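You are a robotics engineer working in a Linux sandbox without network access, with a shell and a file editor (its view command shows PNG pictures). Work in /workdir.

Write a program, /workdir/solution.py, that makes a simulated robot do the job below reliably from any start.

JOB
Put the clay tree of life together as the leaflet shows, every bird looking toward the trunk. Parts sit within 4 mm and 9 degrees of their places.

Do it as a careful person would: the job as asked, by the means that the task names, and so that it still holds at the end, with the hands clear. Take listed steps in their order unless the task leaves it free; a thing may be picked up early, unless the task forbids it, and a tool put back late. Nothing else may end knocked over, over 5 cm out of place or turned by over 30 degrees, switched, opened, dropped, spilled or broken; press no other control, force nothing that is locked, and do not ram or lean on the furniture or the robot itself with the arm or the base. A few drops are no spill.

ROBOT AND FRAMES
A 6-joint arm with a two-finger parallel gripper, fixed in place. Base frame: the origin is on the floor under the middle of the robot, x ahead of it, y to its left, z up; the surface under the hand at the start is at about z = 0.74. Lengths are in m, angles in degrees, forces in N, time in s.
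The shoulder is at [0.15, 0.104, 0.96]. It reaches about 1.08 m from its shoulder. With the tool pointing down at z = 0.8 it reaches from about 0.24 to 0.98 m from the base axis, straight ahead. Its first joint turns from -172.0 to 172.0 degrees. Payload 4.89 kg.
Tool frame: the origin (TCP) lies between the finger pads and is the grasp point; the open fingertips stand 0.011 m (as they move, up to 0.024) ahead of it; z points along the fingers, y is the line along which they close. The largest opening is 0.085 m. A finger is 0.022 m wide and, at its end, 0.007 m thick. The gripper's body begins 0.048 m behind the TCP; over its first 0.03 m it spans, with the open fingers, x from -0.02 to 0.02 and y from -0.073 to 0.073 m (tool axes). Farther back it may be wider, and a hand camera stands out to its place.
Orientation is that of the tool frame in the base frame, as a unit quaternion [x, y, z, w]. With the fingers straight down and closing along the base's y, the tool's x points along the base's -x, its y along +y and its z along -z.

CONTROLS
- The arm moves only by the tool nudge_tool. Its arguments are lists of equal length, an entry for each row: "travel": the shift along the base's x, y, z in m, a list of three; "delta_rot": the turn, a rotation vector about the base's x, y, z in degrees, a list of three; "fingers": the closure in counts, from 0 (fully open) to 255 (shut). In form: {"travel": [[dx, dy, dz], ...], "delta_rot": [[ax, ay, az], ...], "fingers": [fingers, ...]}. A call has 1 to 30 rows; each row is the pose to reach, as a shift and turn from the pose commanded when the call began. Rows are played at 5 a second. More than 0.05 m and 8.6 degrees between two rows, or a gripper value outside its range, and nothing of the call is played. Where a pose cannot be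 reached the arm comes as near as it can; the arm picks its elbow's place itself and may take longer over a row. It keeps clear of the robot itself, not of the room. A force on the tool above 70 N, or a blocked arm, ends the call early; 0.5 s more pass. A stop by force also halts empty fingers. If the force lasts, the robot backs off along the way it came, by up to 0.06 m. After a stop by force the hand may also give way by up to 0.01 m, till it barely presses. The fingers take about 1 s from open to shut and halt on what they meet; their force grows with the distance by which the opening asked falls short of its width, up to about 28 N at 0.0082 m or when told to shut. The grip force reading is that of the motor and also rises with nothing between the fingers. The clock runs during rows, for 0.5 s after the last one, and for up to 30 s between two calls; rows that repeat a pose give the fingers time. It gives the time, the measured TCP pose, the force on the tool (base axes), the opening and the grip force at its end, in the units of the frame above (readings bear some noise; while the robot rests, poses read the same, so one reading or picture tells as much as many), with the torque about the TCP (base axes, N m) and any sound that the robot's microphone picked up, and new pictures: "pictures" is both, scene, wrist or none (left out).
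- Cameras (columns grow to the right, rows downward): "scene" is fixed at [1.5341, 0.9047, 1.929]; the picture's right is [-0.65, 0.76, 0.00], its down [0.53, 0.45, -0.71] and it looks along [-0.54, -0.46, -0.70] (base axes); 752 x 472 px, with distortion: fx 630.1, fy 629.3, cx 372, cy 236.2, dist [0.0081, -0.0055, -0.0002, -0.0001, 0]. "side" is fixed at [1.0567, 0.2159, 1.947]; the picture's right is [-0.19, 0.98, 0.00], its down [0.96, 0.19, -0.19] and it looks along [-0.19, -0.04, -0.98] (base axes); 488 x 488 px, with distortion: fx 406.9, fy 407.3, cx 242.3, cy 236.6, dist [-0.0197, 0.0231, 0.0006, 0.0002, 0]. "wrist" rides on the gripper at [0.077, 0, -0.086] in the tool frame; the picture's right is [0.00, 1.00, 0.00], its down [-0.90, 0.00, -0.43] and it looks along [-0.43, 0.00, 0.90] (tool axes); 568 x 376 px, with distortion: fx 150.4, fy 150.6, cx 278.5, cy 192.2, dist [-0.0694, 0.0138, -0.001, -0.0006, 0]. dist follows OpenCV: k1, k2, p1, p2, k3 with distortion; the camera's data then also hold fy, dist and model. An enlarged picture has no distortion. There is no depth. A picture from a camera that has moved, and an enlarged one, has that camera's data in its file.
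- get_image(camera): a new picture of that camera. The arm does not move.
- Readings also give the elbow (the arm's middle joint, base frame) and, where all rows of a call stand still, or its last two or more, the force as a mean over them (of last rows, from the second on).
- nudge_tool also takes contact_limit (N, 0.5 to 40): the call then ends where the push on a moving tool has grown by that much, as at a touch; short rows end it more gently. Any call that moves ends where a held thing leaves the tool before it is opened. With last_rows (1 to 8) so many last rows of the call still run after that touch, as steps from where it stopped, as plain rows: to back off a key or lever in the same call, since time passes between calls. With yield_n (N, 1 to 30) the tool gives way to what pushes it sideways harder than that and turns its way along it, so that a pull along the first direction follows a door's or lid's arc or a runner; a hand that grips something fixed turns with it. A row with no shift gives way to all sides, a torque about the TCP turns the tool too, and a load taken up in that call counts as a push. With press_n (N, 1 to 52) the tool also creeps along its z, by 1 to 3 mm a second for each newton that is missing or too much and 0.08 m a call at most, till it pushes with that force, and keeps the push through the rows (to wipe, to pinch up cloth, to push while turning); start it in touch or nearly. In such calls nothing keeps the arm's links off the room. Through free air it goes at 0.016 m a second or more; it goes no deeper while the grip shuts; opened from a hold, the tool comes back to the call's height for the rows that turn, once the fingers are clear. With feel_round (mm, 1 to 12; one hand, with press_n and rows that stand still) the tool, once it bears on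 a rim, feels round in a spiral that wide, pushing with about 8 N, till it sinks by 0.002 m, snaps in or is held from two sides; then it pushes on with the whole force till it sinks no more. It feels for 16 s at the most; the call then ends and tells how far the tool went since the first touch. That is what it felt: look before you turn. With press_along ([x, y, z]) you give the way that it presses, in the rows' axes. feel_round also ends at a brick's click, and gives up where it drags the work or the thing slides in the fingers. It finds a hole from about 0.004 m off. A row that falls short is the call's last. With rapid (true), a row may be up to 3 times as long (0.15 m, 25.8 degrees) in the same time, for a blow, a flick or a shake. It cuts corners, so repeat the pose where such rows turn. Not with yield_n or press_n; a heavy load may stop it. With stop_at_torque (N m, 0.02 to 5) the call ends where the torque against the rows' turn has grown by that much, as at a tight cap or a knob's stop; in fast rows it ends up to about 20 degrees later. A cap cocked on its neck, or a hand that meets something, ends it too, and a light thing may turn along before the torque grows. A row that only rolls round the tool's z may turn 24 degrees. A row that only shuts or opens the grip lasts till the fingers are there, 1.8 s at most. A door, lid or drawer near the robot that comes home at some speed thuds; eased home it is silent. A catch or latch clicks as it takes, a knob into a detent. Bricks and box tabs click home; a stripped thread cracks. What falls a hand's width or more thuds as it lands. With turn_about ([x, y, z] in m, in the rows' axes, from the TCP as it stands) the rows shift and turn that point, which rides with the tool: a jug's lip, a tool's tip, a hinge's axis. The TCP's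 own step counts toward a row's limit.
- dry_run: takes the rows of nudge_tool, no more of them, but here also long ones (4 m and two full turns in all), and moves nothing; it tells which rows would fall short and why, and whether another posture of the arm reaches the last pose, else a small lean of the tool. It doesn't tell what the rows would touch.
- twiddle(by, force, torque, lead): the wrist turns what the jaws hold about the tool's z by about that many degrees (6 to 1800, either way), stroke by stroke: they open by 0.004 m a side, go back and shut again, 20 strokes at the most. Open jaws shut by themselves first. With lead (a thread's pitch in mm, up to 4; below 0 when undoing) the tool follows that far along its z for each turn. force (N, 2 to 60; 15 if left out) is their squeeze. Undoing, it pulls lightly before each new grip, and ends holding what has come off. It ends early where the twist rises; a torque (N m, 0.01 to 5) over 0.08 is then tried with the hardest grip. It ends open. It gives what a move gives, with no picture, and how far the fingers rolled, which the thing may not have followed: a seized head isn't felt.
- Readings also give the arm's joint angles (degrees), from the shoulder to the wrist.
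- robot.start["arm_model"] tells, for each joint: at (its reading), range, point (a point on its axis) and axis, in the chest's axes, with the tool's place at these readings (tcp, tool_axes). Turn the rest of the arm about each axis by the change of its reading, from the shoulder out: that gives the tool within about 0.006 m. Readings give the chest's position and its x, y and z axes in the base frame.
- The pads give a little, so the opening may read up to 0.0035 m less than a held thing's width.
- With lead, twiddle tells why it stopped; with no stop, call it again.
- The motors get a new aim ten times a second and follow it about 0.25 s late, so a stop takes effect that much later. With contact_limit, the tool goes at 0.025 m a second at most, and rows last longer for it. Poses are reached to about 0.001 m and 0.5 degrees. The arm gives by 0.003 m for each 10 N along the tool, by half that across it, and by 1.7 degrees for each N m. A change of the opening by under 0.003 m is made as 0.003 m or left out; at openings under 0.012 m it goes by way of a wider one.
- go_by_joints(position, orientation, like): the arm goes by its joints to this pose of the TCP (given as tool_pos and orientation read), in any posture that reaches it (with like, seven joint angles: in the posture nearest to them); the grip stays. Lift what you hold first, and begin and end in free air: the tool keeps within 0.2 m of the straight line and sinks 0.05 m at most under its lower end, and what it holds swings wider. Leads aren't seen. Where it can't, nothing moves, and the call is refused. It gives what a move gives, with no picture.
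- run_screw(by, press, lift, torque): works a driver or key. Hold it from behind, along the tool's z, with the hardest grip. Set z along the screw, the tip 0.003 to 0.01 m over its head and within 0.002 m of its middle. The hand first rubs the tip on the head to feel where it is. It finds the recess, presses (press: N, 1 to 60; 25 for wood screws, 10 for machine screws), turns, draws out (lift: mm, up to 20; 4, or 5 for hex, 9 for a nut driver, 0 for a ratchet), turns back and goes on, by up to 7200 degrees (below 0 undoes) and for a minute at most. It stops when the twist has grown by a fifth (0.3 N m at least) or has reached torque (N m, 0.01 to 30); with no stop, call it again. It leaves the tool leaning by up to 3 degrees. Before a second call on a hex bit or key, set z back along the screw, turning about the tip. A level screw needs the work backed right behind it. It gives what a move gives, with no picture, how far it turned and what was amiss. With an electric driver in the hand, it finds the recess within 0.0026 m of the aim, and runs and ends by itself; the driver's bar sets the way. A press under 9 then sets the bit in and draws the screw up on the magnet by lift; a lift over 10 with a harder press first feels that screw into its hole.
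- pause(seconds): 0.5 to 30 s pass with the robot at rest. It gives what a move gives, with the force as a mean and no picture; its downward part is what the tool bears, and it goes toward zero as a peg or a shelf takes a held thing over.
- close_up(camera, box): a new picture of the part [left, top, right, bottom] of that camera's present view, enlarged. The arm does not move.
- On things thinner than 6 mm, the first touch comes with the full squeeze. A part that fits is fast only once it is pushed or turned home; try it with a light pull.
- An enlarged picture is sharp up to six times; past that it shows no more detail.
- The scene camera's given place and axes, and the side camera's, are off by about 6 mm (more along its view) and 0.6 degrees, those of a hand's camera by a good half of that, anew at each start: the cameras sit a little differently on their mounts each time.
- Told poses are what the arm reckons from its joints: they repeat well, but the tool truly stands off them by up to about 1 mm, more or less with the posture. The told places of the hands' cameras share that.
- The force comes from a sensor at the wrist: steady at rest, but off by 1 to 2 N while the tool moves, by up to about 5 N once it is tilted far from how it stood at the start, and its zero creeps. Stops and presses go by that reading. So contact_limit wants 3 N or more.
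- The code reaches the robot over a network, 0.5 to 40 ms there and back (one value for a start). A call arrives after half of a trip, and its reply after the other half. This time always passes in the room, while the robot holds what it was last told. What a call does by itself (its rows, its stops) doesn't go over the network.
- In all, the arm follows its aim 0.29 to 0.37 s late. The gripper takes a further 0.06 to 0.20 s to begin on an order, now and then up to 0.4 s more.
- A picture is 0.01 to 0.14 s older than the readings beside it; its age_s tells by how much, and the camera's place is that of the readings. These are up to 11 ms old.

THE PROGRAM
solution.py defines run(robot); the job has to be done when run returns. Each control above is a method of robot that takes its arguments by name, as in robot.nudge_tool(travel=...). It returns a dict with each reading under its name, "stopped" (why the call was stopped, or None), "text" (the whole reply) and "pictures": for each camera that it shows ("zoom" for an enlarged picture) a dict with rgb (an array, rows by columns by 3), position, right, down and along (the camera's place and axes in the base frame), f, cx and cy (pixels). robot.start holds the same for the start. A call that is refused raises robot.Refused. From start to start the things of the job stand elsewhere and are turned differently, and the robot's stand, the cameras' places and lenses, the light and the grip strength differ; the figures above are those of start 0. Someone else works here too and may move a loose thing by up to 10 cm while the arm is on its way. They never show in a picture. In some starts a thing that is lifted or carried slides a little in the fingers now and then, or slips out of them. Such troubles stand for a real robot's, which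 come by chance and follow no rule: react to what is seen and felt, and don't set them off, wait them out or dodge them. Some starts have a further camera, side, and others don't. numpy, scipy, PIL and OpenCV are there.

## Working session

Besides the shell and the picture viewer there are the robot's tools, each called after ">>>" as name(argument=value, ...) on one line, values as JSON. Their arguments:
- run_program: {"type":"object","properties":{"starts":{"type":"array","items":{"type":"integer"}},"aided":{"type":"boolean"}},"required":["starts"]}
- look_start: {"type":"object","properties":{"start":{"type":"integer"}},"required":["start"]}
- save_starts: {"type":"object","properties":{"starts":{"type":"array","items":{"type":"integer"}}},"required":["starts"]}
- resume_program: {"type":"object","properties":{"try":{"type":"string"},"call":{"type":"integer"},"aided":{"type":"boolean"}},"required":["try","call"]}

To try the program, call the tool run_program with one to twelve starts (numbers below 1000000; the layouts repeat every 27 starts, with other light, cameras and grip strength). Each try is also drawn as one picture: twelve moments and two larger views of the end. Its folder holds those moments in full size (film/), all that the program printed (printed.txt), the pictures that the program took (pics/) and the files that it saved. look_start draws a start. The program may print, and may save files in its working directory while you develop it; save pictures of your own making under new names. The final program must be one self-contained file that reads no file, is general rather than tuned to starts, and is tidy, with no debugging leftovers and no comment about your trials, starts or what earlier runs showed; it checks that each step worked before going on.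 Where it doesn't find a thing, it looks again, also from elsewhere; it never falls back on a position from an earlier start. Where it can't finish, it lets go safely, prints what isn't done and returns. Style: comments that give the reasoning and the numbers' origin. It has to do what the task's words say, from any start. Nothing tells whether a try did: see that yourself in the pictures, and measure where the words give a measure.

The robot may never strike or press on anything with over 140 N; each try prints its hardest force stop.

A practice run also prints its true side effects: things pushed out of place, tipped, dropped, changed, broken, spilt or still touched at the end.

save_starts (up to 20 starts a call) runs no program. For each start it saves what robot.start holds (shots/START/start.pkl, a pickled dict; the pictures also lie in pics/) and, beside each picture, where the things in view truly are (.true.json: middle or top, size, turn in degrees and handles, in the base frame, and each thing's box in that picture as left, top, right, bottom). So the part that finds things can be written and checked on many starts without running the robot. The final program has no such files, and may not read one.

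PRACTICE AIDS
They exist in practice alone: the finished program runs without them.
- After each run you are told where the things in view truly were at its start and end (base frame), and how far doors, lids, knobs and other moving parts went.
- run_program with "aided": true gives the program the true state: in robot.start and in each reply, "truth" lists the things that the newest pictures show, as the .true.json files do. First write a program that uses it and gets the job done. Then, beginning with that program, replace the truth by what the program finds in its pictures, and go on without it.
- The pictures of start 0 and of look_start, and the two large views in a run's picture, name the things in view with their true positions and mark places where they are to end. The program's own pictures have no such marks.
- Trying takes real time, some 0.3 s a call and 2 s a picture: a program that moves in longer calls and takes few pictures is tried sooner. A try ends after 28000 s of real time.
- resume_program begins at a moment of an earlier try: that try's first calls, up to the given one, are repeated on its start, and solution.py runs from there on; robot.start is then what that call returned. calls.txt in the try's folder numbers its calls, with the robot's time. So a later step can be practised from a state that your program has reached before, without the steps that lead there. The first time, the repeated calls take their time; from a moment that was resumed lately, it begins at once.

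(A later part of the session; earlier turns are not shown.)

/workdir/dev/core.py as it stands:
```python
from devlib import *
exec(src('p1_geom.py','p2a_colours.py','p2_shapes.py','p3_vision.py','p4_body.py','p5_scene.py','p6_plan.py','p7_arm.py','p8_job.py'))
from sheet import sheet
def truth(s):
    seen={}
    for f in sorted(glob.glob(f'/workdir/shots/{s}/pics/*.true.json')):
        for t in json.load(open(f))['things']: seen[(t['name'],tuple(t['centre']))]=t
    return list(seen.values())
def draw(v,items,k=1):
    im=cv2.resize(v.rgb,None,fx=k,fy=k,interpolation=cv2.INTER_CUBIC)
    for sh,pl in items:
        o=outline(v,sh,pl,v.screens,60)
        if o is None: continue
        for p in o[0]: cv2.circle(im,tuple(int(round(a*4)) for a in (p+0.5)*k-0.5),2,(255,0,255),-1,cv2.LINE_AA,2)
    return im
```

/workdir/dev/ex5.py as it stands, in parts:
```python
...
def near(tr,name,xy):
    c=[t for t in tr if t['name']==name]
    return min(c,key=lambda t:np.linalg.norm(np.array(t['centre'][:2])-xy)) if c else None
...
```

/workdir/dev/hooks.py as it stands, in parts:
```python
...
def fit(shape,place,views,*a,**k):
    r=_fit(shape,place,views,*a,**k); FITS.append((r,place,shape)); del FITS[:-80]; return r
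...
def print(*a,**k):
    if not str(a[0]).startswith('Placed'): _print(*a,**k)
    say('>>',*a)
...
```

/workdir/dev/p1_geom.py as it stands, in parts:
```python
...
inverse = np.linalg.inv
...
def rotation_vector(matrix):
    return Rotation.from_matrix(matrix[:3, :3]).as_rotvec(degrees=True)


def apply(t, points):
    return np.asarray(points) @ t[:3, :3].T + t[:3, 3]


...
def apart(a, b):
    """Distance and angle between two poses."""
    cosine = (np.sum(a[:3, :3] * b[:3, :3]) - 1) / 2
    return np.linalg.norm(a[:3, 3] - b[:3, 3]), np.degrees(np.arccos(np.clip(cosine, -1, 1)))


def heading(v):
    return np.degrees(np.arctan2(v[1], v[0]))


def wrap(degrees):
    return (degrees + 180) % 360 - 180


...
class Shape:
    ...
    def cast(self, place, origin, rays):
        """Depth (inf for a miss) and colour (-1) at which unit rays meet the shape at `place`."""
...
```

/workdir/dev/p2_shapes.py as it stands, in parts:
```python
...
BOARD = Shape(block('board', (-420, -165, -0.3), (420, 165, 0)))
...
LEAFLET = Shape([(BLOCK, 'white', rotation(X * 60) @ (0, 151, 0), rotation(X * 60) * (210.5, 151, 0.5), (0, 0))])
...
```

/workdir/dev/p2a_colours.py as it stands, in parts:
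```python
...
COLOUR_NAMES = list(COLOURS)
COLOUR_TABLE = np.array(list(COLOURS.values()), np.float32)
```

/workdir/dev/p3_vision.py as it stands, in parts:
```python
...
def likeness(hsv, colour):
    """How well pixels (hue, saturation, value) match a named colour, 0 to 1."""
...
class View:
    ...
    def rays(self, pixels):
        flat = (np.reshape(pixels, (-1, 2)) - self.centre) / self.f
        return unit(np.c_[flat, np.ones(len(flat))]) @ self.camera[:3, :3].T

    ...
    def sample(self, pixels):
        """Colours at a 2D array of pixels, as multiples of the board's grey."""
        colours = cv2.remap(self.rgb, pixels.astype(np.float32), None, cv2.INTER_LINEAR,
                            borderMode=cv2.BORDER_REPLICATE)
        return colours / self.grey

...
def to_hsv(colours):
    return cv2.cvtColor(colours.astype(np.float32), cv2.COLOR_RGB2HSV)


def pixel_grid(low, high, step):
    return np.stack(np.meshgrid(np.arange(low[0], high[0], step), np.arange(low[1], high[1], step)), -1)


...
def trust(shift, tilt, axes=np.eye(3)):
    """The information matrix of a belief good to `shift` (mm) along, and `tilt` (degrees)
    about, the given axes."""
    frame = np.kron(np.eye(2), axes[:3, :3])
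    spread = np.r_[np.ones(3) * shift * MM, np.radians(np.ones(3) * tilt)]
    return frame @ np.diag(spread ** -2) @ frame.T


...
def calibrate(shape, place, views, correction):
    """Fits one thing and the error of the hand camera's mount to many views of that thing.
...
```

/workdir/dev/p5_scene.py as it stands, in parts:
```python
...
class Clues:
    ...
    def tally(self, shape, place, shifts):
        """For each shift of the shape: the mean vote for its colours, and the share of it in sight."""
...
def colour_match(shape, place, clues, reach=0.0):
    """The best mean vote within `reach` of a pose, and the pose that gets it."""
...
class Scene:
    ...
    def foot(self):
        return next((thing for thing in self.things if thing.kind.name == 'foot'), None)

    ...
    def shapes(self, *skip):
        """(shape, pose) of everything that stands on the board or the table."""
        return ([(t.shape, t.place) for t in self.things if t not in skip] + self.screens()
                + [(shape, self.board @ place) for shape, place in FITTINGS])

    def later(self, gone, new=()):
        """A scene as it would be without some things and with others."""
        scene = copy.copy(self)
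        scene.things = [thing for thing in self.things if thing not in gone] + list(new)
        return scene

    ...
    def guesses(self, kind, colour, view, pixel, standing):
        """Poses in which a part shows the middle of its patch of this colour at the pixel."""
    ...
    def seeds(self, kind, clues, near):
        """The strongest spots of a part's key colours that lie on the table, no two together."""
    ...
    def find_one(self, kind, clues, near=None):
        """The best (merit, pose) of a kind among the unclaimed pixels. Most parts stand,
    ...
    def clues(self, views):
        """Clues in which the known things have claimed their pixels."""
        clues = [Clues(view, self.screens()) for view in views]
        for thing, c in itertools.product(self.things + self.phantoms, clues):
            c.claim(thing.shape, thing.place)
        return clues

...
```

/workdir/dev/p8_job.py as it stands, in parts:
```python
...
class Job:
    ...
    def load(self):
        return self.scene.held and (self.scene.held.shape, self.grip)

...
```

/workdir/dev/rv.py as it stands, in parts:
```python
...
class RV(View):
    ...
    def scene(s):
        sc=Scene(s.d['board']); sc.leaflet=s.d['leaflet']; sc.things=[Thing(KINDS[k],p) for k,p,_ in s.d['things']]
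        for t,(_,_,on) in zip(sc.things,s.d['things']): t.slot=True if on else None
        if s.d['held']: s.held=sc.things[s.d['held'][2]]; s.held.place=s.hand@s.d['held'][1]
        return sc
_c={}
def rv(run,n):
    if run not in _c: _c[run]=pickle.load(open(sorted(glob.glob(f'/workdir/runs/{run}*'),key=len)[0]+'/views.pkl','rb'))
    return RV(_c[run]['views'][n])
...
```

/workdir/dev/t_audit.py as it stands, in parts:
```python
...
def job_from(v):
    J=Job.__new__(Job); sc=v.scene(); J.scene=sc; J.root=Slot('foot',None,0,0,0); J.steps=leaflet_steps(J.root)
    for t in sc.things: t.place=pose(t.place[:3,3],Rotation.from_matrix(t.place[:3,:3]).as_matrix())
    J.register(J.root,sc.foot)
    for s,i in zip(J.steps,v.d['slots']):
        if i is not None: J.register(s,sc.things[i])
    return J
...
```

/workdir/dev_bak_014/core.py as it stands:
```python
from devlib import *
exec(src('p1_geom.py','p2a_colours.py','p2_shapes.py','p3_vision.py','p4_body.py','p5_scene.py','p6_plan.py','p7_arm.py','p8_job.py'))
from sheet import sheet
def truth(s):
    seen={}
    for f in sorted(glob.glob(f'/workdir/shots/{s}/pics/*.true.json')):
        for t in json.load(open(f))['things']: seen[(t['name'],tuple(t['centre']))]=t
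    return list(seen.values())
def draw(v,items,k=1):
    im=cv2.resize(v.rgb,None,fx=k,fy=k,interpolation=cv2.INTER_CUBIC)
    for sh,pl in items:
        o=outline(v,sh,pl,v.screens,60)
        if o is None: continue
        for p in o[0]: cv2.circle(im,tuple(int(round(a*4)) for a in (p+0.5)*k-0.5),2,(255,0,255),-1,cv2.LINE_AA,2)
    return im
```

View /tmp/m.png

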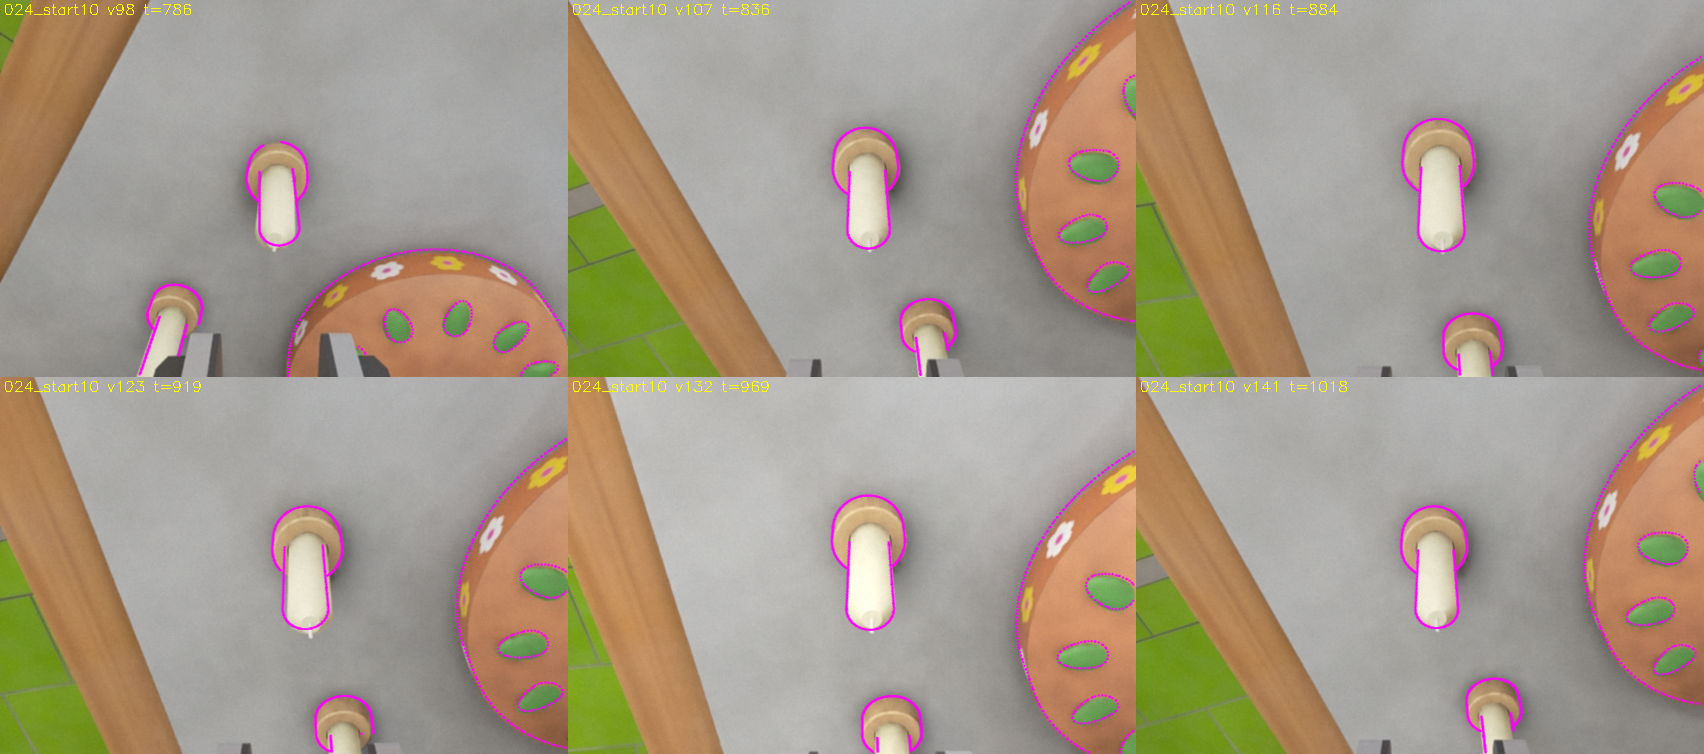

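```bash
cd /workdir/dev; export OMP_NUM_THREADS=1 OPENBLAS_NUM_THREADS=1; cat > t_col.py <<'E'
from rv import *
import collections
# colour statistics of each paint, per run, over all saved views
runs=sys.argv[1:]
res=collections.defaultdict(dict)
for run in runs:
    rv(run,0); n=len(_c[run]['views']); acc=collections.defaultdict(list); greys=[]
    for i in range(9,n,3):
        v=rv(run,i); sc=v.scene(); sh=sc.shapes()+v.screens
        grid=pixel_grid((2,2),v.size-2,4); rays=v.rays(grid); depth=np.full(len(rays),np.inf); col=np.full(len(rays),-1)
        for s,p in sh+[(BOARD,sc.board)]:
            off=apply(p,s.centre)-v.eye; near=off@off-(rays@off)**2<s.radius**2
            if not near.any(): continue
            d,c=s.cast(p,v.eye,rays[near]); b=d<depth[near]; idx=np.nonzero(near)[0][b]; depth[idx]=d[b]; col[idx]=c[b] if s is not LEAFLET else -1
        col=col.reshape(grid.shape[:2]); hsv=to_hsv(v.sample(grid))
        for c in np.unique(col):
            if c<0: continue
            m=cv2.erode(np.uint8(col==c),np.ones((3,3),np.uint8))>0
            if m.sum()>5:
                h=hsv[m].copy(); h0=COLOUR_TABLE[c,0]; h[:,0]=wrap(h[:,0]-h0)+h0
                acc[c].append(np.r_[np.median(h,0),np.median(likeness(hsv[m],c))])
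    for c,a in acc.items(): res[COLOUR_NAMES[c]][run]=np.array(a)
    print(run,v.grey,flush=True)
pickle.dump(dict(res),open(f'/tmp/col_{runs[0]}.pkl','wb'))
E
python t_col.py 024_start10 024_start2 024_start3 024_start11 024_start13 024_start32 > /tmp/ca.txt & python t_col.py 024_start33 024_start34 024_start28 024_start36 024_start35 024_start31; wait; cat /tmp/ca.txt
python - <<'E'
import pickle,glob,numpy as np,collections
R=collections.defaultdict(dict)
for f in glob.glob('/tmp/col_*.pkl'):
    for c,d in pickle.load(open(f,'rb')).items(): R[c].update(d)
for c,d in R.items():
    a=np.vstack(list(d.values())); q=np.percentile(a,[3,50,97],axis=0)
    print(f'{c:7s} n={len(a):4d} h',q[:,0].round(0),'s',q[:,1].round(2),'v',q[:,2].round(2),'like',q[:,3].round(2),'worst run',min((round(float(np.percentile(x[:,3],25)),2),k) for k,x in d.items()))
for c in ('wax','clay','board'):
  print(c)
  for k,a in R[c].items(): q=np.percentile(a,[10,50,90],axis=0); print('  ',k,'h',q[:,0].round(0),'s',q[:,1].round(2),'v',q[:,2].round(2),'like',q[:,3].round(2))
E
```

```text
wax
clay
boardTraceback (most recent call last):
  File "/workdir/dev/t_col.py", line 7, in <module>
    rv(run,0); n=len(_c[run]['views']); acc=collections.defaultdict(list); greys=[]
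                     ^^
NameError: name '_c' is not defined
Traceback (most recent call last):
  File "/workdir/dev/t_col.py", line 7, in <module>
    rv(run,0); n=len(_c[run]['views']); acc=collections.defaultdict(list); greys=[]
                     ^^
NameError: name '_c' is not defined
```

```bash
cd /workdir/dev; export OMP_NUM_THREADS=1 OPENBLAS_NUM_THREADS=1; sed -i 's/^import collections/import collections\nfrom rv import _c/' t_col.py
cat > t_col2.py <<'E'
import pickle,glob,numpy as np,collections,sys
R=collections.defaultdict(dict)
for f in glob.glob('/tmp/col_*.pkl'):
    for c,d in pickle.load(open(f,'rb')).items(): R[c].update(d)
for c,d in R.items():
    a=np.vstack(list(d.values())); q=np.percentile(a,[3,50,97],axis=0)
    print(f'{c:7s} n={len(a):4d} h',q[:,0].round(0),'s',q[:,1].round(2),'v',q[:,2].round(2),'like',q[:,3].round(2),'worst run',min((round(float(np.percentile(x[:,3],25)),2),k) for k,x in d.items()))
for c in sys.argv[1:]:
  print(c)
  for k,a in R[c].items(): q=np.percentile(a,[10,50,90],axis=0); print('  ',k,'h',q[:,0].round(0),'s',q[:,1].round(2),'v',q[:,2].round(2),'like',q[:,3].round(2))
E
python t_col.py 024_start10 024_start2 024_start3 024_start11 024_start13 024_start32 > /tmp/ca.txt & python t_col.py 024_start33 024_start34 024_start28 024_start36 024_start35 024_start31; wait; cat /tmp/ca.txt; python t_col2.py wax clay
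```

```text
024_start33 [141. 142. 144.]
024_start34 [142. 156. 162.]
024_start28 [167. 161. 156.]
024_start36 [143. 147. 152.]
024_start35 [137. 149. 152.]
024_start31 [131. 130. 133.]
024_start10 [149. 144. 141.]
024_start2 [130. 133. 134.]
024_start3 [158. 160. 163.]
024_start11 [164. 167. 166.]
024_start13 [155. 154. 153.]
024_start32 [132. 132. 133.]
board   n= 426 h [-161. -146.  125.] s [0.01 0.02 0.04] v [0.91 1.05 1.26] like [0.27 1.   1.  ] worst run (0.64, '024_start2')
black   n= 415 h [-134.    9.   42.] s [0.03 0.06 0.18] v [0.26 0.55 1.07] like [0. 1. 1.] worst run (0.8, '024_start33')
bough   n= 207 h [125. 141. 145.] s [0.31 0.42 0.45] v [0.38 0.66 0.85] like [1. 1. 1.] worst run (1.0, '024_start10')
clay    n= 302 h [21. 22. 24.] s [0.42 0.47 0.55] v [0.67 1.07 1.33] like [1. 1. 1.] worst run (1.0, '024_start10')
white   n= 247 h [-155.  -68.   92.] s [0.01 0.02 0.09] v [0.74 1.23 1.46] like [0.34 1.   1.  ] worst run (1.0, '024_start10')
pink    n= 113 h [319. 327. 334.] s [0.49 0.57 0.64] v [0.63 1.02 1.46] like [1. 1. 1.] worst run (1.0, '024_start10')
yellow  n= 137 h [36. 45. 52.] s [0.58 0.75 0.83] v [0.6  1.02 1.47] like [0.13 1.   1.  ] worst run (1.0, '024_start10')
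stem    n= 295 h [ 99. 110. 115.] s [0.37 0.44 0.55] v [0.37 0.85 1.12] like [1. 1. 1.] worst run (1.0, '024_start10')
leaf    n=  13 h [ 91.  93. 124.] s [0.26 0.49 0.55] v [0.41 0.74 1.06] like [0.01 1.   1.  ] worst run (0.28, '024_start10')
steel   n=  61 h [14. 36. 55.] s [0.02 0.05 0.11] v [0.56 0.73 1.01] like [0.98 1.   1.  ] worst run (0.94, '024_start2')
red     n=  59 h [358. 360. 370.] s [0.5  0.61 0.71] v [0.53 0.82 1.14] like [0.07 1.   1.  ] worst run (0.57, '024_start36')
wax     n= 216 h [38. 45. 64.] s [0.08 0.21 0.38] v [0.76 1.1  1.57] like [0.08 1.   1.  ] worst run (0.13, '024_start10')
wood    n= 219 h [31. 33. 37.] s [0.31 0.36 0.51] v [0.56 1.04 1.31] like [0.13 0.87 1.  ] worst run (0.33, '024_start3')
teal    n= 181 h [177. 187. 189.] s [0.41 0.56 0.6 ] v [0.43 0.93 1.21] like [0.49 1.   1.  ] worst run (1.0, '024_start10')
hole    n=  84 h [178. 187. 192.] s [0.59 0.71 0.82] v [0.06 0.16 0.53] like [0.7 1.  1. ] worst run (0.9, '024_start35')
blue    n= 160 h [226. 227. 229.] s [0.56 0.6  0.64] v [0.48 0.93 1.25] like [1. 1. 1.] worst run (1.0, '024_start10')
purple  n=  99 h [263. 268. 289.] s [0.37 0.45 0.48] v [0.4  0.8  1.18] like [0. 1. 1.] worst run (0.29, '024_start3')
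orange  n= 121 h [19. 22. 26.] s [0.61 0.71 0.78] v [0.66 1.04 1.44] like [0.98 1.   1.  ] worst run (1.0, '024_start10')
wax
   024_start10 h [41. 52. 68.] s [0.08 0.18 0.34] v [0.83 1.21 1.57] like [0.01 0.93 1.  ]
   024_start2 h [42. 47. 51.] s [0.14 0.2  0.34] v [0.86 1.14 1.37] like [0.92 1.   1.  ]
   024_start3 h [39. 42. 45.] s [0.12 0.23 0.33] v [0.81 1.04 1.36] like [1. 1. 1.]
   024_start11 h [39. 43. 46.] s [0.08 0.22 0.31] v [0.86 0.99 1.34] like [0.76 1.   1.  ]
   024_start13 h [41. 46. 51.] s [0.13 0.18 0.3 ] v [0.87 1.23 1.6 ] like [1. 1. 1.]
   024_start32 h [40. 46. 56.] s [0.09 0.22 0.32] v [0.81 1.1  1.48] like [0.75 1.   1.  ]
   024_start33 h [41. 46. 53.] s [0.12 0.22 0.33] v [0.84 1.16 1.51] like [0.99 1.   1.  ]
   024_start34 h [42. 45. 49.] s [0.11 0.21 0.28] v [0.87 1.08 1.47] like [0.99 1.   1.  ]
   024_start28 h [43. 56. 63.] s [0.07 0.11 0.28] v [0.82 1.28 1.42] like [0.14 0.91 1.  ]
   024_start36 h [41. 44. 45.] s [0.14 0.2  0.29] v [0.89 1.16 1.43] like [1. 1. 1.]
   024_start35 h [40. 46. 57.] s [0.07 0.26 0.33] v [0.89 1.08 1.4 ] like [0.2 1.  1. ]
   024_start31 h [41. 45. 53.] s [0.12 0.23 0.31] v [0.88 0.98 1.46] like [1. 1. 1.]
clay
   024_start10 h [22. 23. 24.] s [0.44 0.47 0.5 ] v [0.77 1.13 1.33] like [1. 1. 1.]
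   024_start2 h [22. 22. 23.] s [0.45 0.46 0.48] v [0.82 1.09 1.32] like [1. 1. 1.]
   024_start3 h [21. 21. 22.] s [0.44 0.46 0.48] v [0.86 1.09 1.22] like [1. 1. 1.]
   024_start11 h [21. 22. 24.] s [0.44 0.45 0.46] v [0.82 1.04 1.15] like [1. 1. 1.]
   024_start13 h [21. 21. 22.] s [0.46 0.48 0.5 ] v [0.88 1.03 1.25] like [1. 1. 1.]
   024_start32 h [22. 22. 24.] s [0.46 0.48 0.51] v [0.8  1.08 1.27] like [1. 1. 1.]
   024_start33 h [22. 22. 23.] s [0.47 0.48 0.5 ] v [0.87 1.07 1.29] like [1. 1. 1.]
   024_start34 h [21. 22. 23.] s [0.45 0.47 0.48] v [0.84 1.14 1.3 ] like [1. 1. 1.]
   024_start28 h [22. 22. 24.] s [0.45 0.46 0.48] v [0.82 1.04 1.18] like [1. 1. 1.]
   024_start36 h [21. 21. 22.] s [0.45 0.47 0.48] v [0.84 1.08 1.22] like [1. 1. 1.]
   024_start35 h [21. 22. 25.] s [0.36 0.45 0.52] v [0.69 1.09 1.26] like [1. 1. 1.]
   024_start31 h [21. 22. 23.] s [0.46 0.47 0.5 ] v [0.79 1.02 1.19] like [1. 1. 1.]
```

```bash
cd /workdir/dev; export OMP_NUM_THREADS=1 OPENBLAS_NUM_THREADS=1; cat > t_x.py <<'E'
from t_audit import *
for run,n in (('024_start2',63),('024_start2',67),('024_start2',71),('024_start2',75),('024_start10',145),('024_start10',102),('024_start10',111),('024_start10',120)):
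    vs=[rv(run,i) for i in range(n-3,n+1)]; J=job_from(vs[0]); sc=J.scene
    f=fit(sc.foot.shape, sc.foot.place, vs, sc.shapes(sc.foot), info=trust((1, 1, 0.03), (0.03, 0.03, 2)))
    print(run,n,round(f.agreement,2),f.count,((f.place-sc.foot.place)[:3,3]*1000).round(1),round(apart(f.place,sc.foot.place)[1],1),end=' | ')
    for v in vs:
        g=fit(sc.foot.shape, sc.foot.place, [v], sc.shapes(sc.foot), info=trust((1, 1, 0.03), (0.03, 0.03, 2))); print(round(g.agreement,2),g.count,((g.place-sc.foot.place)[:2,3]*1000).round(1),end='; ')
    tree=[s.thing for s in [J.root]+J.steps if s.thing]; o=sc.later(tree); print('find',o.find_one(sc.foot.kind,o.clues(vs))[0])
E
python t_x.py; grep calib ../runs/024_*/log.txt | cut -c1-220;  python rv.py 3 024_start2:60,61,62,63,74,73
```

```text
024_start2 63 0.49 1401 [1.1 0.6 0. ] 0.0 | 0.37 180 [-0.8 -0.7]; 0.96 472 [1.2 0.5]; 0.93 460 [-1.6  1. ]; 0.78 188 [-3.5  3.2]; find 0
024_start2 67 0.5 1363 [-1.4  0.6  0. ] 0.0 | 0.8 188 [-3.5  3.3]; 0.93 463 [-1.6  0.8]; 0.96 474 [1.4 0.5]; 0.33 177 [-0.6 -0.7]; find 0
024_start2 71 0.5 1435 [ 1.2  0.3 -0. ] 0.0 | 0.33 175 [-0.9 -0.9]; 0.96 473 [1.5 0.4]; 0.93 463 [-1.5  0.8]; 0.83 239 [-2.9  3.7]; find 0
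024_start2 75 0.66 1341 [-0.4  0.7  0. ] 0.4 | 0.74 190 [-3.2  3. ]; 0.94 465 [-1.4  0.9]; 0.95 475 [1.1 0.5]; 0.82 208 [ 5.2 -0.5]; find 0
024_start10 145 0.55 1121 [ 1.1 -0.2  0. ] 0.4 | 0.78 221 [ 4.  -0.7]; 0.95 337 [ 1.3 -0.4]; 0.94 343 [-1.  -0.5]; 0.71 180 [-3.1 -1.9]; find 0
024_start10 102 0.63 1169 [ 0.3 -0.2  0. ] 1.1 | 0.78 211 [3.2 0.5]; 0.96 334 [ 1.2 -0.5]; 0.97 341 [-0.8 -0.9]; 0.83 252 [-2.2 -1.4]; find 0
024_start10 111 0.6 1106 [0.9 0.2 0. ] 1.3 | 0.76 185 [3.2 0. ]; 0.96 339 [ 1.5 -0.6]; 0.94 345 [-0.7 -0.4]; 0.8 230 [-2.5 -1.6]; find 0
024_start10 120 0.6 1137 [ 0.6 -0.3  0. ] 1.2 | 0.77 209 [ 3.4 -0.3]; 0.94 335 [ 1.4 -1.1]; 0.95 344 [-0.8 -0.6]; 0.79 225 [-2.6 -1.3]; find 0
../runs/024_start10/log.txt:[  38] calib v8 True corr (-0.6,1.0,-0.3)(-0.0,-0.3,0.5) foot (0.6786,0.1243,0.7527) 89.4 ['0.96/597', '1.00/600', '0.99/600', '1.00/600', '0.96/599']
../runs/024_start11/log.txt:[  37] calib v8 True corr (1.2,1.7,-2.7)(0.2,0.6,-0.2) foot (0.5351,0.4340,0.7513) 136.8 ['0.96/600', '1.00/600', '0.98/598', '1.00/600', '0.98/599']
../runs/024_start13/log.txt:[  38] calib v8 True corr (-2.0,-1.4,5.7)(0.2,0.1,-0.3) foot (0.6277,0.2250,0.7522) 90.0 ['0.96/597', '1.00/600', '0.99/600', '1.00/600', '0.97/599']
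../runs/024_start2/log.txt:[  38] calib v8 True corr (-0.4,-1.8,-1.9)(0.5,0.2,-0.3) foot (0.6268,0.2754,0.7521) 90.7 ['0.94/594', '1.00/600', '0.98/600', '0.99/600', '0.94/600']
../runs/024_start28/log.txt:[  37] calib v8 True corr (4.6,-0.7,-1.5)(-0.1,0.1,0.4) foot (0.6343,0.1235,0.7535) 88.9 ['0.95/599', '1.00/600', '0.97/600', '1.00/600', '0.95/598']
../runs/024_start3/log.txt:[  38] calib v8 True corr (2.4,1.6,-13.2)(-0.2,0.1,-0.0) foot (0.6508,0.2285,0.7526) -6.0 ['0.94/599', '1.00/600', '0.98/600', '1.00/600', '0.96/596']
../runs/024_start31/log.txt:[  38] calib v8 True corr (0.3,2.5,-0.9)(-0.2,-0.5,0.4) foot (0.6278,0.2264,0.7525) 90.2 ['0.94/600', '1.00/600', '0.99/600', '1.00/600', '0.98/600']
../runs/024_start32/log.txt:[  38] calib v8 True corr (-1.5,-0.7,2.1)(-0.1,0.2,-0.4) foot (0.6919,0.2370,0.7527) 90.8 ['0.96/599', '1.00/600', '0.97/600', '1.00/600', '0.96/600']
../runs/024_start33/log.txt:[  36] calib v8 True corr (-0.9,-3.1,7.9)(-0.0,-0.3,0.2) foot (0.6310,0.3050,0.7523) 91.2 ['0.96/596', '1.00/600', '0.99/600', '1.00/600', '0.97/599']
../runs/024_start34/log.txt:[  37] calib v8 True corr (1.3,-0.1,-4.5)(-0.0,-0.2,0.0) foot (0.6362,0.1296,0.7522) 88.7 ['0.96/598', '1.00/600', '0.98/600', '1.00/600', '0.97/598']
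../runs/024_start35/log.txt:[  38] calib v8 True corr (-1.6,-4.0,0.7)(-0.2,0.1,-0.1) foot (0.7408,0.1808,0.7525) 90.9 ['0.95/600', '1.00/600', '0.98/600', '1.00/600', '0.92/593']
../runs/024_start36/log.txt:[  37] calib v8 True corr (4.5,1.4,7.5)(-0.2,0.2,0.1) foot (0.6348,0.2384,0.7524) 90.6 ['0.96/599', '1.00/600', '0.98/599', '1.00/600', '0.96/599']
```

View /tmp/m.png

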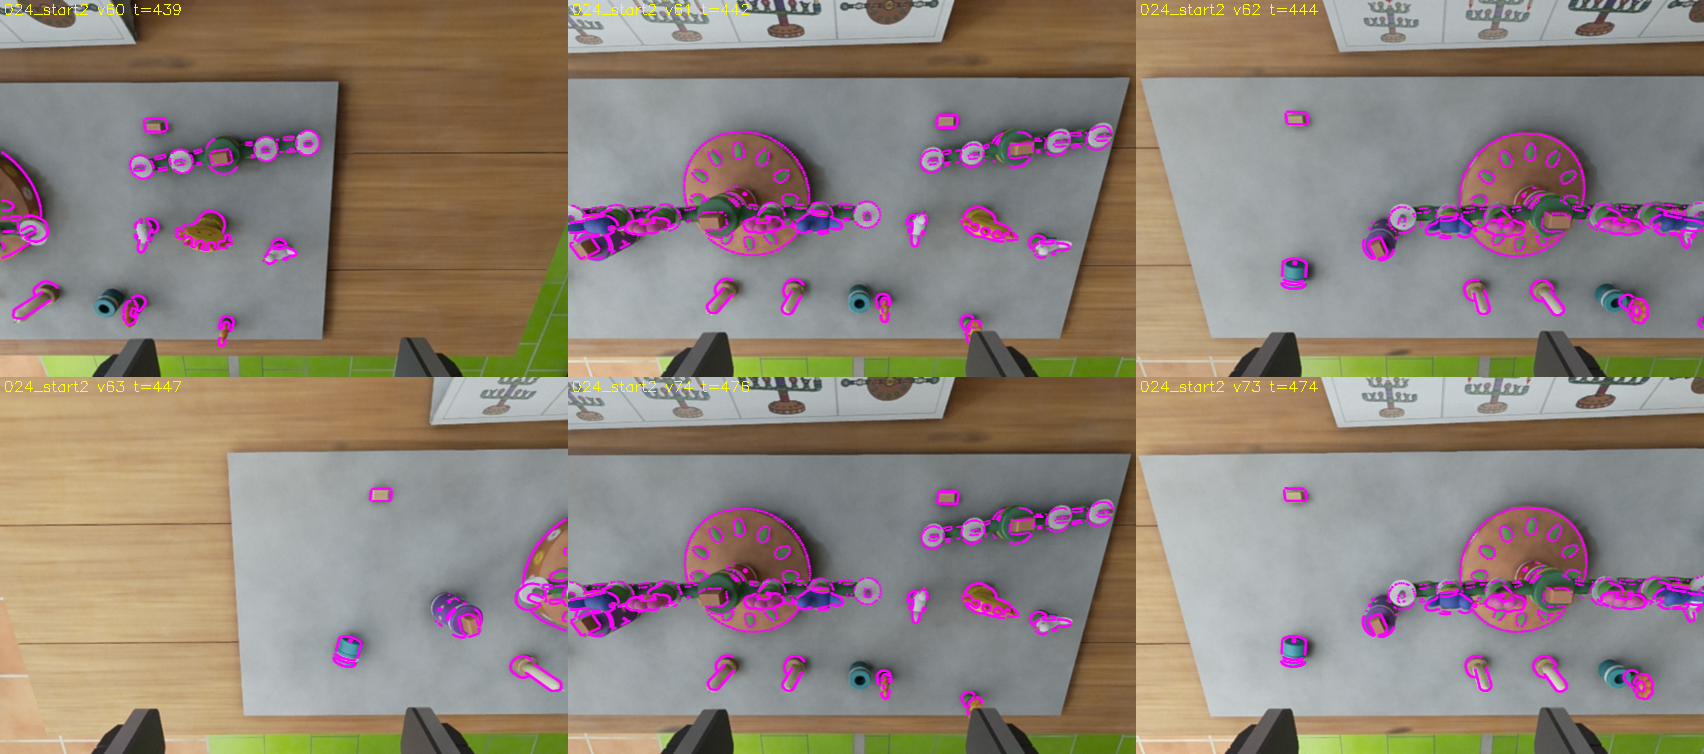

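```bash
cd /workdir/dev; export OMP_NUM_THREADS=1 OPENBLAS_NUM_THREADS=1; cat > t_x.py <<'E'
from t_audit import *
vs=[rv('024_start2',i) for i in range(60,64)]; J=job_from(vs[0]); sc=J.scene
tree=[s.thing for s in [J.root]+J.steps if s.thing]; o=sc.later(tree); cl=o.clues(vs); k=sc.foot.kind
for seed in o.seeds(k,cl,None):
    g=list(o.guesses(k,*seed,True)); print(seed[2],len(g),[round(colour_match(k.shape,x,cl,k.spot)[0],2) for x in g])
print(colour_match(k.shape,sc.foot.place,cl)[0],[c.tally(k.shape,sc.foot.place,np.zeros((1,3))).ravel().round(2) for c in cl])
for n,tr in ((2,90),(3,174),(10,90),(11,136),(13,90),(32,91),(33,91),(34,89),(28,89),(36,91),(35,91),(31,91)):
    run=f'024_start{n}'; vs=[rv(run,i) for i in range(9)]; v9=rv(run,9); foot=v9.scene().foot; corr=inverse(v9.told)@v9.camera
    p,c=calibrate(foot.shape,foot.place,vs,corr)
    ag=[fit(foot.shape,p,[v],(),(1,),info=trust(0.01,0.01)).agreement for v in vs]
    print(n,tr,'board',round(heading(v9.d['board'][:3,0]),2),'old',round(heading(foot.place[:3,0]),2),'new',round(heading(p[:3,0]),2),((p-foot.place)[:3,3]*1000).round(1),((c-corr)[:3,3]*1000).round(1),rotation_vector(c).round(2),np.round(ag,2))
E
python t_x.py; python - <<'E'
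import json
print(json.load(open('/workdir/shots/2/pics/000_scene.true.json'))['things'][0])
E
```

```text
[179.65963505 179.65963505] 4 [np.float64(0.06), np.float64(-0.0), np.float64(-0.04), np.float64(-0.01)]
0.09578244685275097 [array([0.03, 0.24]), array([0.1, 1. ]), array([0.12, 1.  ]), array([-0.01,  0.27])]
2 90 board 90.11 old 90.71 new 90.11 [0. 0. 0.] [ 1.1 -0.3  0.4] [ 0.41 -0.15  0.22] [0.72 0.98 0.98 0.88 0.92 1.   0.98 0.98 0.94]
3 174 board 88.27 old -6.04 new -6.24 [-0. -0.  0.] [0.3 0.1 0.3] [-0.16 -0.02  0.15] [0.83 0.97 0.97 0.67 0.91 1.   0.98 1.   0.95]
10 90 board 89.97 old 89.37 new 89.95 [ 0.  0. -0.] [-1.1  0.2  0.1] [0.03 0.06 0.02] [0.92 0.98 0.98 0.88 0.96 1.   1.   1.   0.96]
11 136 board 136.26 old 136.83 new 136.26 [ 0.  0. -0.] [ 1.1 -0.8  0.1] [-0.02  0.26  0.29] [0.63 0.98 0.97 0.9  0.95 1.   0.98 1.   0.97]
13 90 board 90.04 old 90.05 new 90.01 [-0. -0.  0.] [-0.2  0.7  0.2] [ 0.35  0.11 -0.28] [0.84 0.97 0.98 0.8  0.95 1.   0.99 1.   0.96]
32 91 board 90.58 old 90.78 new 90.52 [-0.  -0.  -0.1] [ 0.  -0.1  0.3] [-0.15  0.2  -0.13] [0.88 0.99 1.   0.91 0.96 1.   0.97 1.   0.96]
33 91 board 91.33 old 91.17 new 91.36 [-0.  0. -0.] [-0.1 -0.   0.2] [-0.05 -0.26  0.04] [0.9  0.98 0.98 0.82 0.95 1.   0.99 1.   0.97]
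34 89 board 88.84 old 88.74 new 88.8 [ 0. -0.  0.] [-0.2  0.1  0.1] [-0.   -0.19  0.  ] [0.74 0.96 0.91 0.78 0.96 1.   0.98 1.   0.97]
28 89 board 89.1 old 88.89 new 89.28 [-0. -0.  0.] [-0.1 -0.1  0.1] [-0.15  0.14 -0.04] [0.57 0.98 0.98 0.9  0.94 1.   0.97 1.   0.95]
36 91 board 91.09 old 90.61 new 91.44 [-0.1  0.1  0. ] [-0.6 -0.  -0. ] [-0.17  0.5  -0.63] [0.43 0.98 0.97 0.87 0.97 1.   0.98 1.   0.95]
35 91 board 90.9 old 90.92 new 90.89 [ 0. -0. -0.] [0.6 0.3 0.2] [-0.07  0.   -0.17] [0.63 0.69 0.76 0.53 0.95 1.   0.99 1.   0.93]
31 91 board 90.88 old 90.23 new 90.93 [0.  0.1 0. ] [-0.7 -0.4  0.1] [-0.3  -0.21 -0.29] [0.87 0.97 0.97 0.88 0.93 1.   0.99 1.   0.98]
{'name': 'tree foot', 'centre': [0.628, 0.275, 0.781], 'size': [0.14, 0.14, 0.059], 'yaw': 90.0, 'tilt': 0, 'foot_top_z': [0.752, 0.811], 'box': [354, 247, 403, 284]}
```

```bash
cd /workdir/runs; grep -n "TAKE\|>>\|survey\|inspect" 024_start35/log.txt | cut -c1-230 | grep -v Placed | tail -32; tail -22 024_start35/log.txt | cut -c1-200
```

```text
2:[  38] survey v8 tall trunk(0.938,0.202,0.792)0?; candle(0.963,-0.203,0.747)97?; white bird(0.676,0.639,0.751)98? MISSING []
3:[  70] inspect v10 tall trunk (0.2,0.5,-0.7)(0.0,0.0,-0.2) tilt 0 
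4:[  81] inspect v12 candle (0.0,0.0,0.0)(-0.0,0.0,-0.0) tilt 97 what looked like the candle is not
5:[  81] >> Looking again: what looked like the candle is not.
6:[  94] survey v16 white bird(0.676,0.639,0.751)98? MISSING []
7:[ 107] inspect v18 white bird (0.8,2.4,0.5)(2.2,0.2,-1.8) tilt 96 
8:[ 107] TAKE sun at (0.875,0.482,0.791) tilt 0 cost 0.7 az 0 pitch -20 w 14 manner 0 way 90 to (0.767,-0.199,0.752)
15:[ 154] TAKE orange flower at (0.731,0.313,0.775) tilt 0 cost 0.1 az 180 pitch 0 w 18 manner 0 way 90 to (0.659,0.320,0.753)
22:[ 198] TAKE white bird at (0.921,0.296,0.773) tilt 0 cost 0.7 az 195 pitch -10 w 18 manner 2 way 90 to (0.726,-0.139,0.752)
29:[ 237] TAKE white bird at (0.676,0.639,0.749) tilt 96 cost 0.8 az 90 pitch -90 w 18 manner 1 way 102 to (0.707,-0.071,0.764)
36:[ 288] TAKE short trunk at (0.760,0.015,0.783) tilt 0 cost 0.1 az 165 pitch 0 w 34 manner 0 way 90 to (0.741,0.181,0.795)
45:[ 326] TAKE long bough at (0.663,-0.075,0.776) tilt 0 cost 0.1 az 0 pitch 0 w 12 manner 0 way 90 to (0.741,0.181,0.839)
54:[ 365] TAKE pink flower at (0.777,-0.105,0.775) tilt 0 cost 0.1 az 0 pitch 0 w 18 manner 0 way 90 to (0.741,0.133,0.863)
63:[ 397] TAKE pink flower at (0.924,-0.003,0.775) tilt 0 cost 0.1 az 180 pitch 0 w 18 manner 0 way 90 to (0.740,0.229,0.864)
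72:[ 437] TAKE blue bird at (0.859,-0.068,0.772) tilt 0 cost 0.1 az 0 pitch 0 w 18 manner 0 way 90 to (0.742,0.089,0.864)
83:[ 475] TAKE blue bird at (0.833,-0.144,0.772) tilt 0 cost 0.1 az 0 pitch 0 w 18 manner 0 way 90 to (0.738,0.273,0.863)
94:[ 520] TAKE cup at (0.877,0.350,0.768) tilt 0 cost 0.1 az 0 pitch 0 w 28 manner 0 way 90 to (0.743,0.046,0.864)
105:[ 557] TAKE cup at (0.625,0.218,0.767) tilt 0 cost 0.1 az 0 pitch 0 w 28 manner 0 way 102 to (0.738,0.316,0.864)
124:[ 642] TAKE tall trunk at (0.938,0.202,0.792) tilt 0 cost 0.5 az 165 pitch -10 w 34 manner 0 way 102 to (0.741,0.180,0.869)
128:[ 664] >> Looking again: a move was stopped: stopped in row 8: the held thing left the tool; the commanded pose is now the measured one.
131:[ 689] survey v84  MISSING []
132:[ 689] TAKE tall trunk at (0.936,0.199,0.792) tilt 0 cost 0.5 az 165 pitch -10 w 34 manner 0 way 102 to (0.741,0.181,0.869)
141:[ 737] TAKE short bough at (0.649,0.505,0.776) tilt 0 cost 0.1 az 0 pitch 0 w 12 manner 0 way 90 to (0.741,0.181,0.931)
150:[ 773] TAKE orange flower at (0.659,0.320,0.775) tilt 0 cost 0.1 az 180 pitch 0 w 18 manner 0 way 90 to (0.740,0.227,0.955)
159:[ 808] >> Stopped because the orange flower cannot be taken. Not placed: orange flower, white bird, white bird, sun, candle, candle.
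[ 737]    refit tall trunk v88 0.81/484 moved (0.0,-0.1,-0.1)(0.2,0.2,-0.0) off (0.2,-0.2,-0.0)(-0.0,0.0,0.0) twist -0.0
[ 737] >> Placed the tall trunk.
[ 737] TAKE short bough at (0.649,0.505,0.776) tilt 0 cost 0.1 az 0 pitch 0 w 12 manner 0 way 90 to (0.741,0.181,0.931)
[ 742]    confirm v89 (0.1,-0.1,-0.1)(-0.0,-0.0,-0.1) [1.09] 
[ 752]    shut 11.9 F(-0.1,0.8,1.0)
[ 752]    near v90 0.84/467 (-0.4,-0.0,-0.1)(-0.1,0.1,0.0)
[ 759]    load v91 (0.1,0.4,-2.8)(0.3,-0.4,0.2) 0.64/362 0.85/372 0.82/366 w 11.9
[ 759]    refit tall trunk v91 1.00/37 seat moved (0.5,-0.0,0.0)(-0.0,-0.0,0.0) twist -0.0
[ 769]    feel from (0.1,-0.4,20.5) to (0.2,-0.4,1.4) F(-0.4,0.8,3.1) 
[ 773]    refit short bough v92 0.82/477 moved (0.1,-0.2,-0.4)(-0.1,-0.1,-0.2) off (-0.3,0.1,-0.0)(-0.0,0.0,179.9) twist -0.1
[ 773] >> Placed the short bough.
[ 773] TAKE orange flower at (0.659,0.320,0.775) tilt 0 cost 0.1 az 180 pitch 0 w 18 manner 0 way 90 to (0.740,0.227,0.955)
[ 778]    confirm v93 (0.2,-0.1,-0.1)(-0.0,0.0,-0.1) [1.27, 0.48] 
[ 788]    shut 17.5 F(0.1,0.5,1.2)
[ 788]    near v94 0.96/533 (-0.3,0.0,-0.1)(-0.1,0.0,-0.0)
[ 795]    load v95 (-0.1,-0.3,0.0)(0.3,-0.3,0.0) 0.73/481 0.73/473 0.74/475 w 17.5
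[ 795]    refit short bough v95 0.90/267 seat moved (0.1,0.4,0.0)(0.0,0.0,-0.0) twist -0.2
[ 804]    feel from (0.2,0.0,15.3) to (0.0,0.0,0.7) F(0.2,0.4,1.7) 
[ 808]    refit orange flower v96 0.96/449 moved (-0.7,-0.0,0.3)(0.2,-0.2,-0.1) off (0.5,0.1,0.0)(0.0,-0.0,-179.8) twist -0.0
[ 808] >> Placed the orange flower.
[ 808] >> Stopped because the orange flower cannot be taken. Not placed: orange flower, white bird, white bird, sun, candle, candle.
[ 812] cpu 99.157575592
```

```bash
cd /workdir/runs; grep -B8 -A12 "no free way" 024_start3/log.txt | cut -c1-230; echo; grep -B6 -A14 "not in the fingers" 024_start36/log.txt | cut -c1-230; echo; grep -h "straighten\|TRUE_UP" 024_*/log.txt | awk '{print $4,$5,$6,$7}' | sort -rn | head -20
```

```text
[ 777]    load v91 (0.0,0.0,1.5)(1.6,-0.6,0.7) 0.80/232 0.80/227 0.77/286 w 14.0
[ 777]    refit cup v91 0.93/541 seat moved (-0.2,0.8,0.0)(0.0,-0.0,0.3) twist -0.7
[ 788]    feel from (0.3,-0.2,18.2) to (0.6,0.1,0.1) F(0.5,0.4,1.8) 
[ 788]    is_on v92 True gap -0.9 0.86/374 0.28/358
[ 788]    straighten 0.5mm -0.22 -> -0.22 
[ 792]    refit candle v93 0.94/230 moved (1.0,0.2,0.9)(0.1,0.0,1.4) off (0.2,-0.1,0.0)(-0.0,0.0,1.8) twist 1.1
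[ 792] >> Placed the candle.
[ 792] TAKE candle at (0.762,0.255,0.786) tilt 2 cost 2.0 az 60 pitch 30 w 14 manner 0 way 90 to (0.516,0.244,0.879)
[ 792] >> Looking again: there is no free way for the hand.
[ 829] AUDIT v99 [] pink flow 0.95/339 1.1mm 0.8d; pink flow 0.96/333 0.8mm 0.8d; blue bird 0.79/301 1.1mm 0.8d; blue bird 0.82/309 0.7mm 0.2d; cup 0.95/548 0.5mm 0.8d; orange fl 0.95/446 0.6mm 0.9d; orange fl 0.95/450 0.8mm 0.3d;
[ 829] survey v99  MISSING []
[ 829] TAKE candle at (0.762,0.255,0.786) tilt 2 cost 1.9 az 60 pitch 30 w 14 manner 0 way 90 to (0.516,0.243,0.879)
[ 840]    confirm v100 (-0.4,-2.3,-0.3)(-2.9,1.0,-1.9) [1.11] 
[ 850]    shut 14.0 F(0.2,-0.2,-0.8)
[ 850]    near v101 0.61/126 (0.4,-1.0,0.6)(-0.6,0.2,-0.4)
[ 860]    load v102 (-0.3,0.1,-0.0)(0.9,-0.6,-0.8) 0.89/254 0.88/254 0.87/255 w 14.0
[ 860]    refit cup v102 0.98/363 seat moved (-0.1,0.5,0.0)(0.0,-0.0,-0.9) twist -1.3
[ 874]    feel from (-0.1,0.1,17.9) to (-0.1,0.3,0.2) F(0.7,-1.3,0.9) 
[ 874]    is_on v103 True gap -0.8 1.00/112 0.08/73
[ 874]    straighten 1.2mm -0.51 -> -0.51 
[ 878]    refit candle v104 1.00/198 moved (-0.2,0.0,0.8)(-0.1,0.1,-0.3) off (-0.5,0.4,0.0)(0.0,-0.0,-0.6) twist -1.9

[ 238]    confirm v36 (-1.5,-0.1,0.5)(0.5,0.5,1.7) [1.43] 
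[ 238] TAKE short trunk at (0.644,0.114,0.783) tilt 0 cost 0.1 az 225 pitch 0 w 34 manner 0 way 90 to (0.635,0.238,0.794)
[ 248]    confirm v37 (0.1,1.9,-0.0)(0.1,-0.1,-2.0) [1.0, 0.7] 
[ 258]    shut 34.0 F(0.2,-0.4,0.9)
[ 258]    near v38 0.68/468 (-0.3,-0.0,-0.0)(-0.0,-0.0,0.1)
[ 263]    load v39 (-0.0,0.0,0.0)(0.0,0.0,0.0) 0.06/460 0.19/455 0.28/462 w 34.0
[ 263] >> Looking again: the short trunk is not in the fingers as it should be.
[ 264]    shut 34.0 F(-0.1,-0.4,-0.6)
[ 301]    refit foot v48 0.98/2586 moved (-1.7,-0.3,0.0)(0.1,-0.0,-0.1) off None twist 0.0
[ 301] follow_tree v48 (0.6347,0.2385,0.7523) 90.6
[ 301] survey v48  MISSING []
[ 310]    load v49 (0.1,0.3,-20.7)(0.3,-0.5,0.5) 0.07/450 0.97/463 0.17/402 w 34.0
[ 320]    feel from (0.4,-0.1,9.8) to (0.4,-0.2,5.4) F(-0.2,-0.4,0.0) stopped in row 10: the force on the tool changed by as much 
[ 324]    confirm v50 (0.1,-0.1,-0.4)(-0.1,0.2,0.7) [1.18, 0.97] 
[ 324] TAKE short trunk at (0.679,-0.022,0.783) tilt 0 cost 0.1 az 90 pitch 0 w 34 manner 0 way 90 to (0.635,0.239,0.794)
[ 332]    confirm v51 (0.1,0.2,0.2)(0.1,-0.1,-0.4) [1.05, 0.78] 
[ 341]    shut 34.0 F(-0.1,-0.7,0.4)
[ 341]    near v52 0.72/449 (0.1,0.1,-0.2)(0.0,0.1,-0.1)
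[ 348]    load v53 (-0.4,-0.4,-0.0)(-0.2,0.0,0.1) 0.96/466 0.96/468 0.96/466 w 34.0
[ 348]    refit foot v53 1.00/378 seat moved (0.2,0.0,-0.0)(0.0,0.0,0.0) twist 0.0
[ 358]    feel from (0.0,-0.2,20.2) to (0.2,-0.0,1.0) F(-0.9,-0.3,3.3) 

3.8mm 1.63 -> 0.24
3.1mm 1.30 -> -0.03
2.8mm 1.79 -> 0.16
2.8mm 1.76 -> -0.21
2.5mm 1.07 -> -0.29
2.5mm 1.07 -> -0.01
2.4mm 1.02 -> 0.00
2.3mm -1.49 -> -0.24
2.3mm -0.99 -> -0.10
2.1mm -1.31 -> 0.26
2.1mm -1.29 -> 0.19
2.0mm 1.27 -> 0.00
2.0mm 0.84 -> 0.33
1.7mm 1.07 -> -0.11
1.6mm 0.70 -> 0.21
1.6mm 0.67 -> 0.67
1.6mm 0.66 -> 0.66
1.6mm 0.66 -> 0.66
1.6mm -0.70 -> 0.32
1.5mm 0.95 -> 0.95
```

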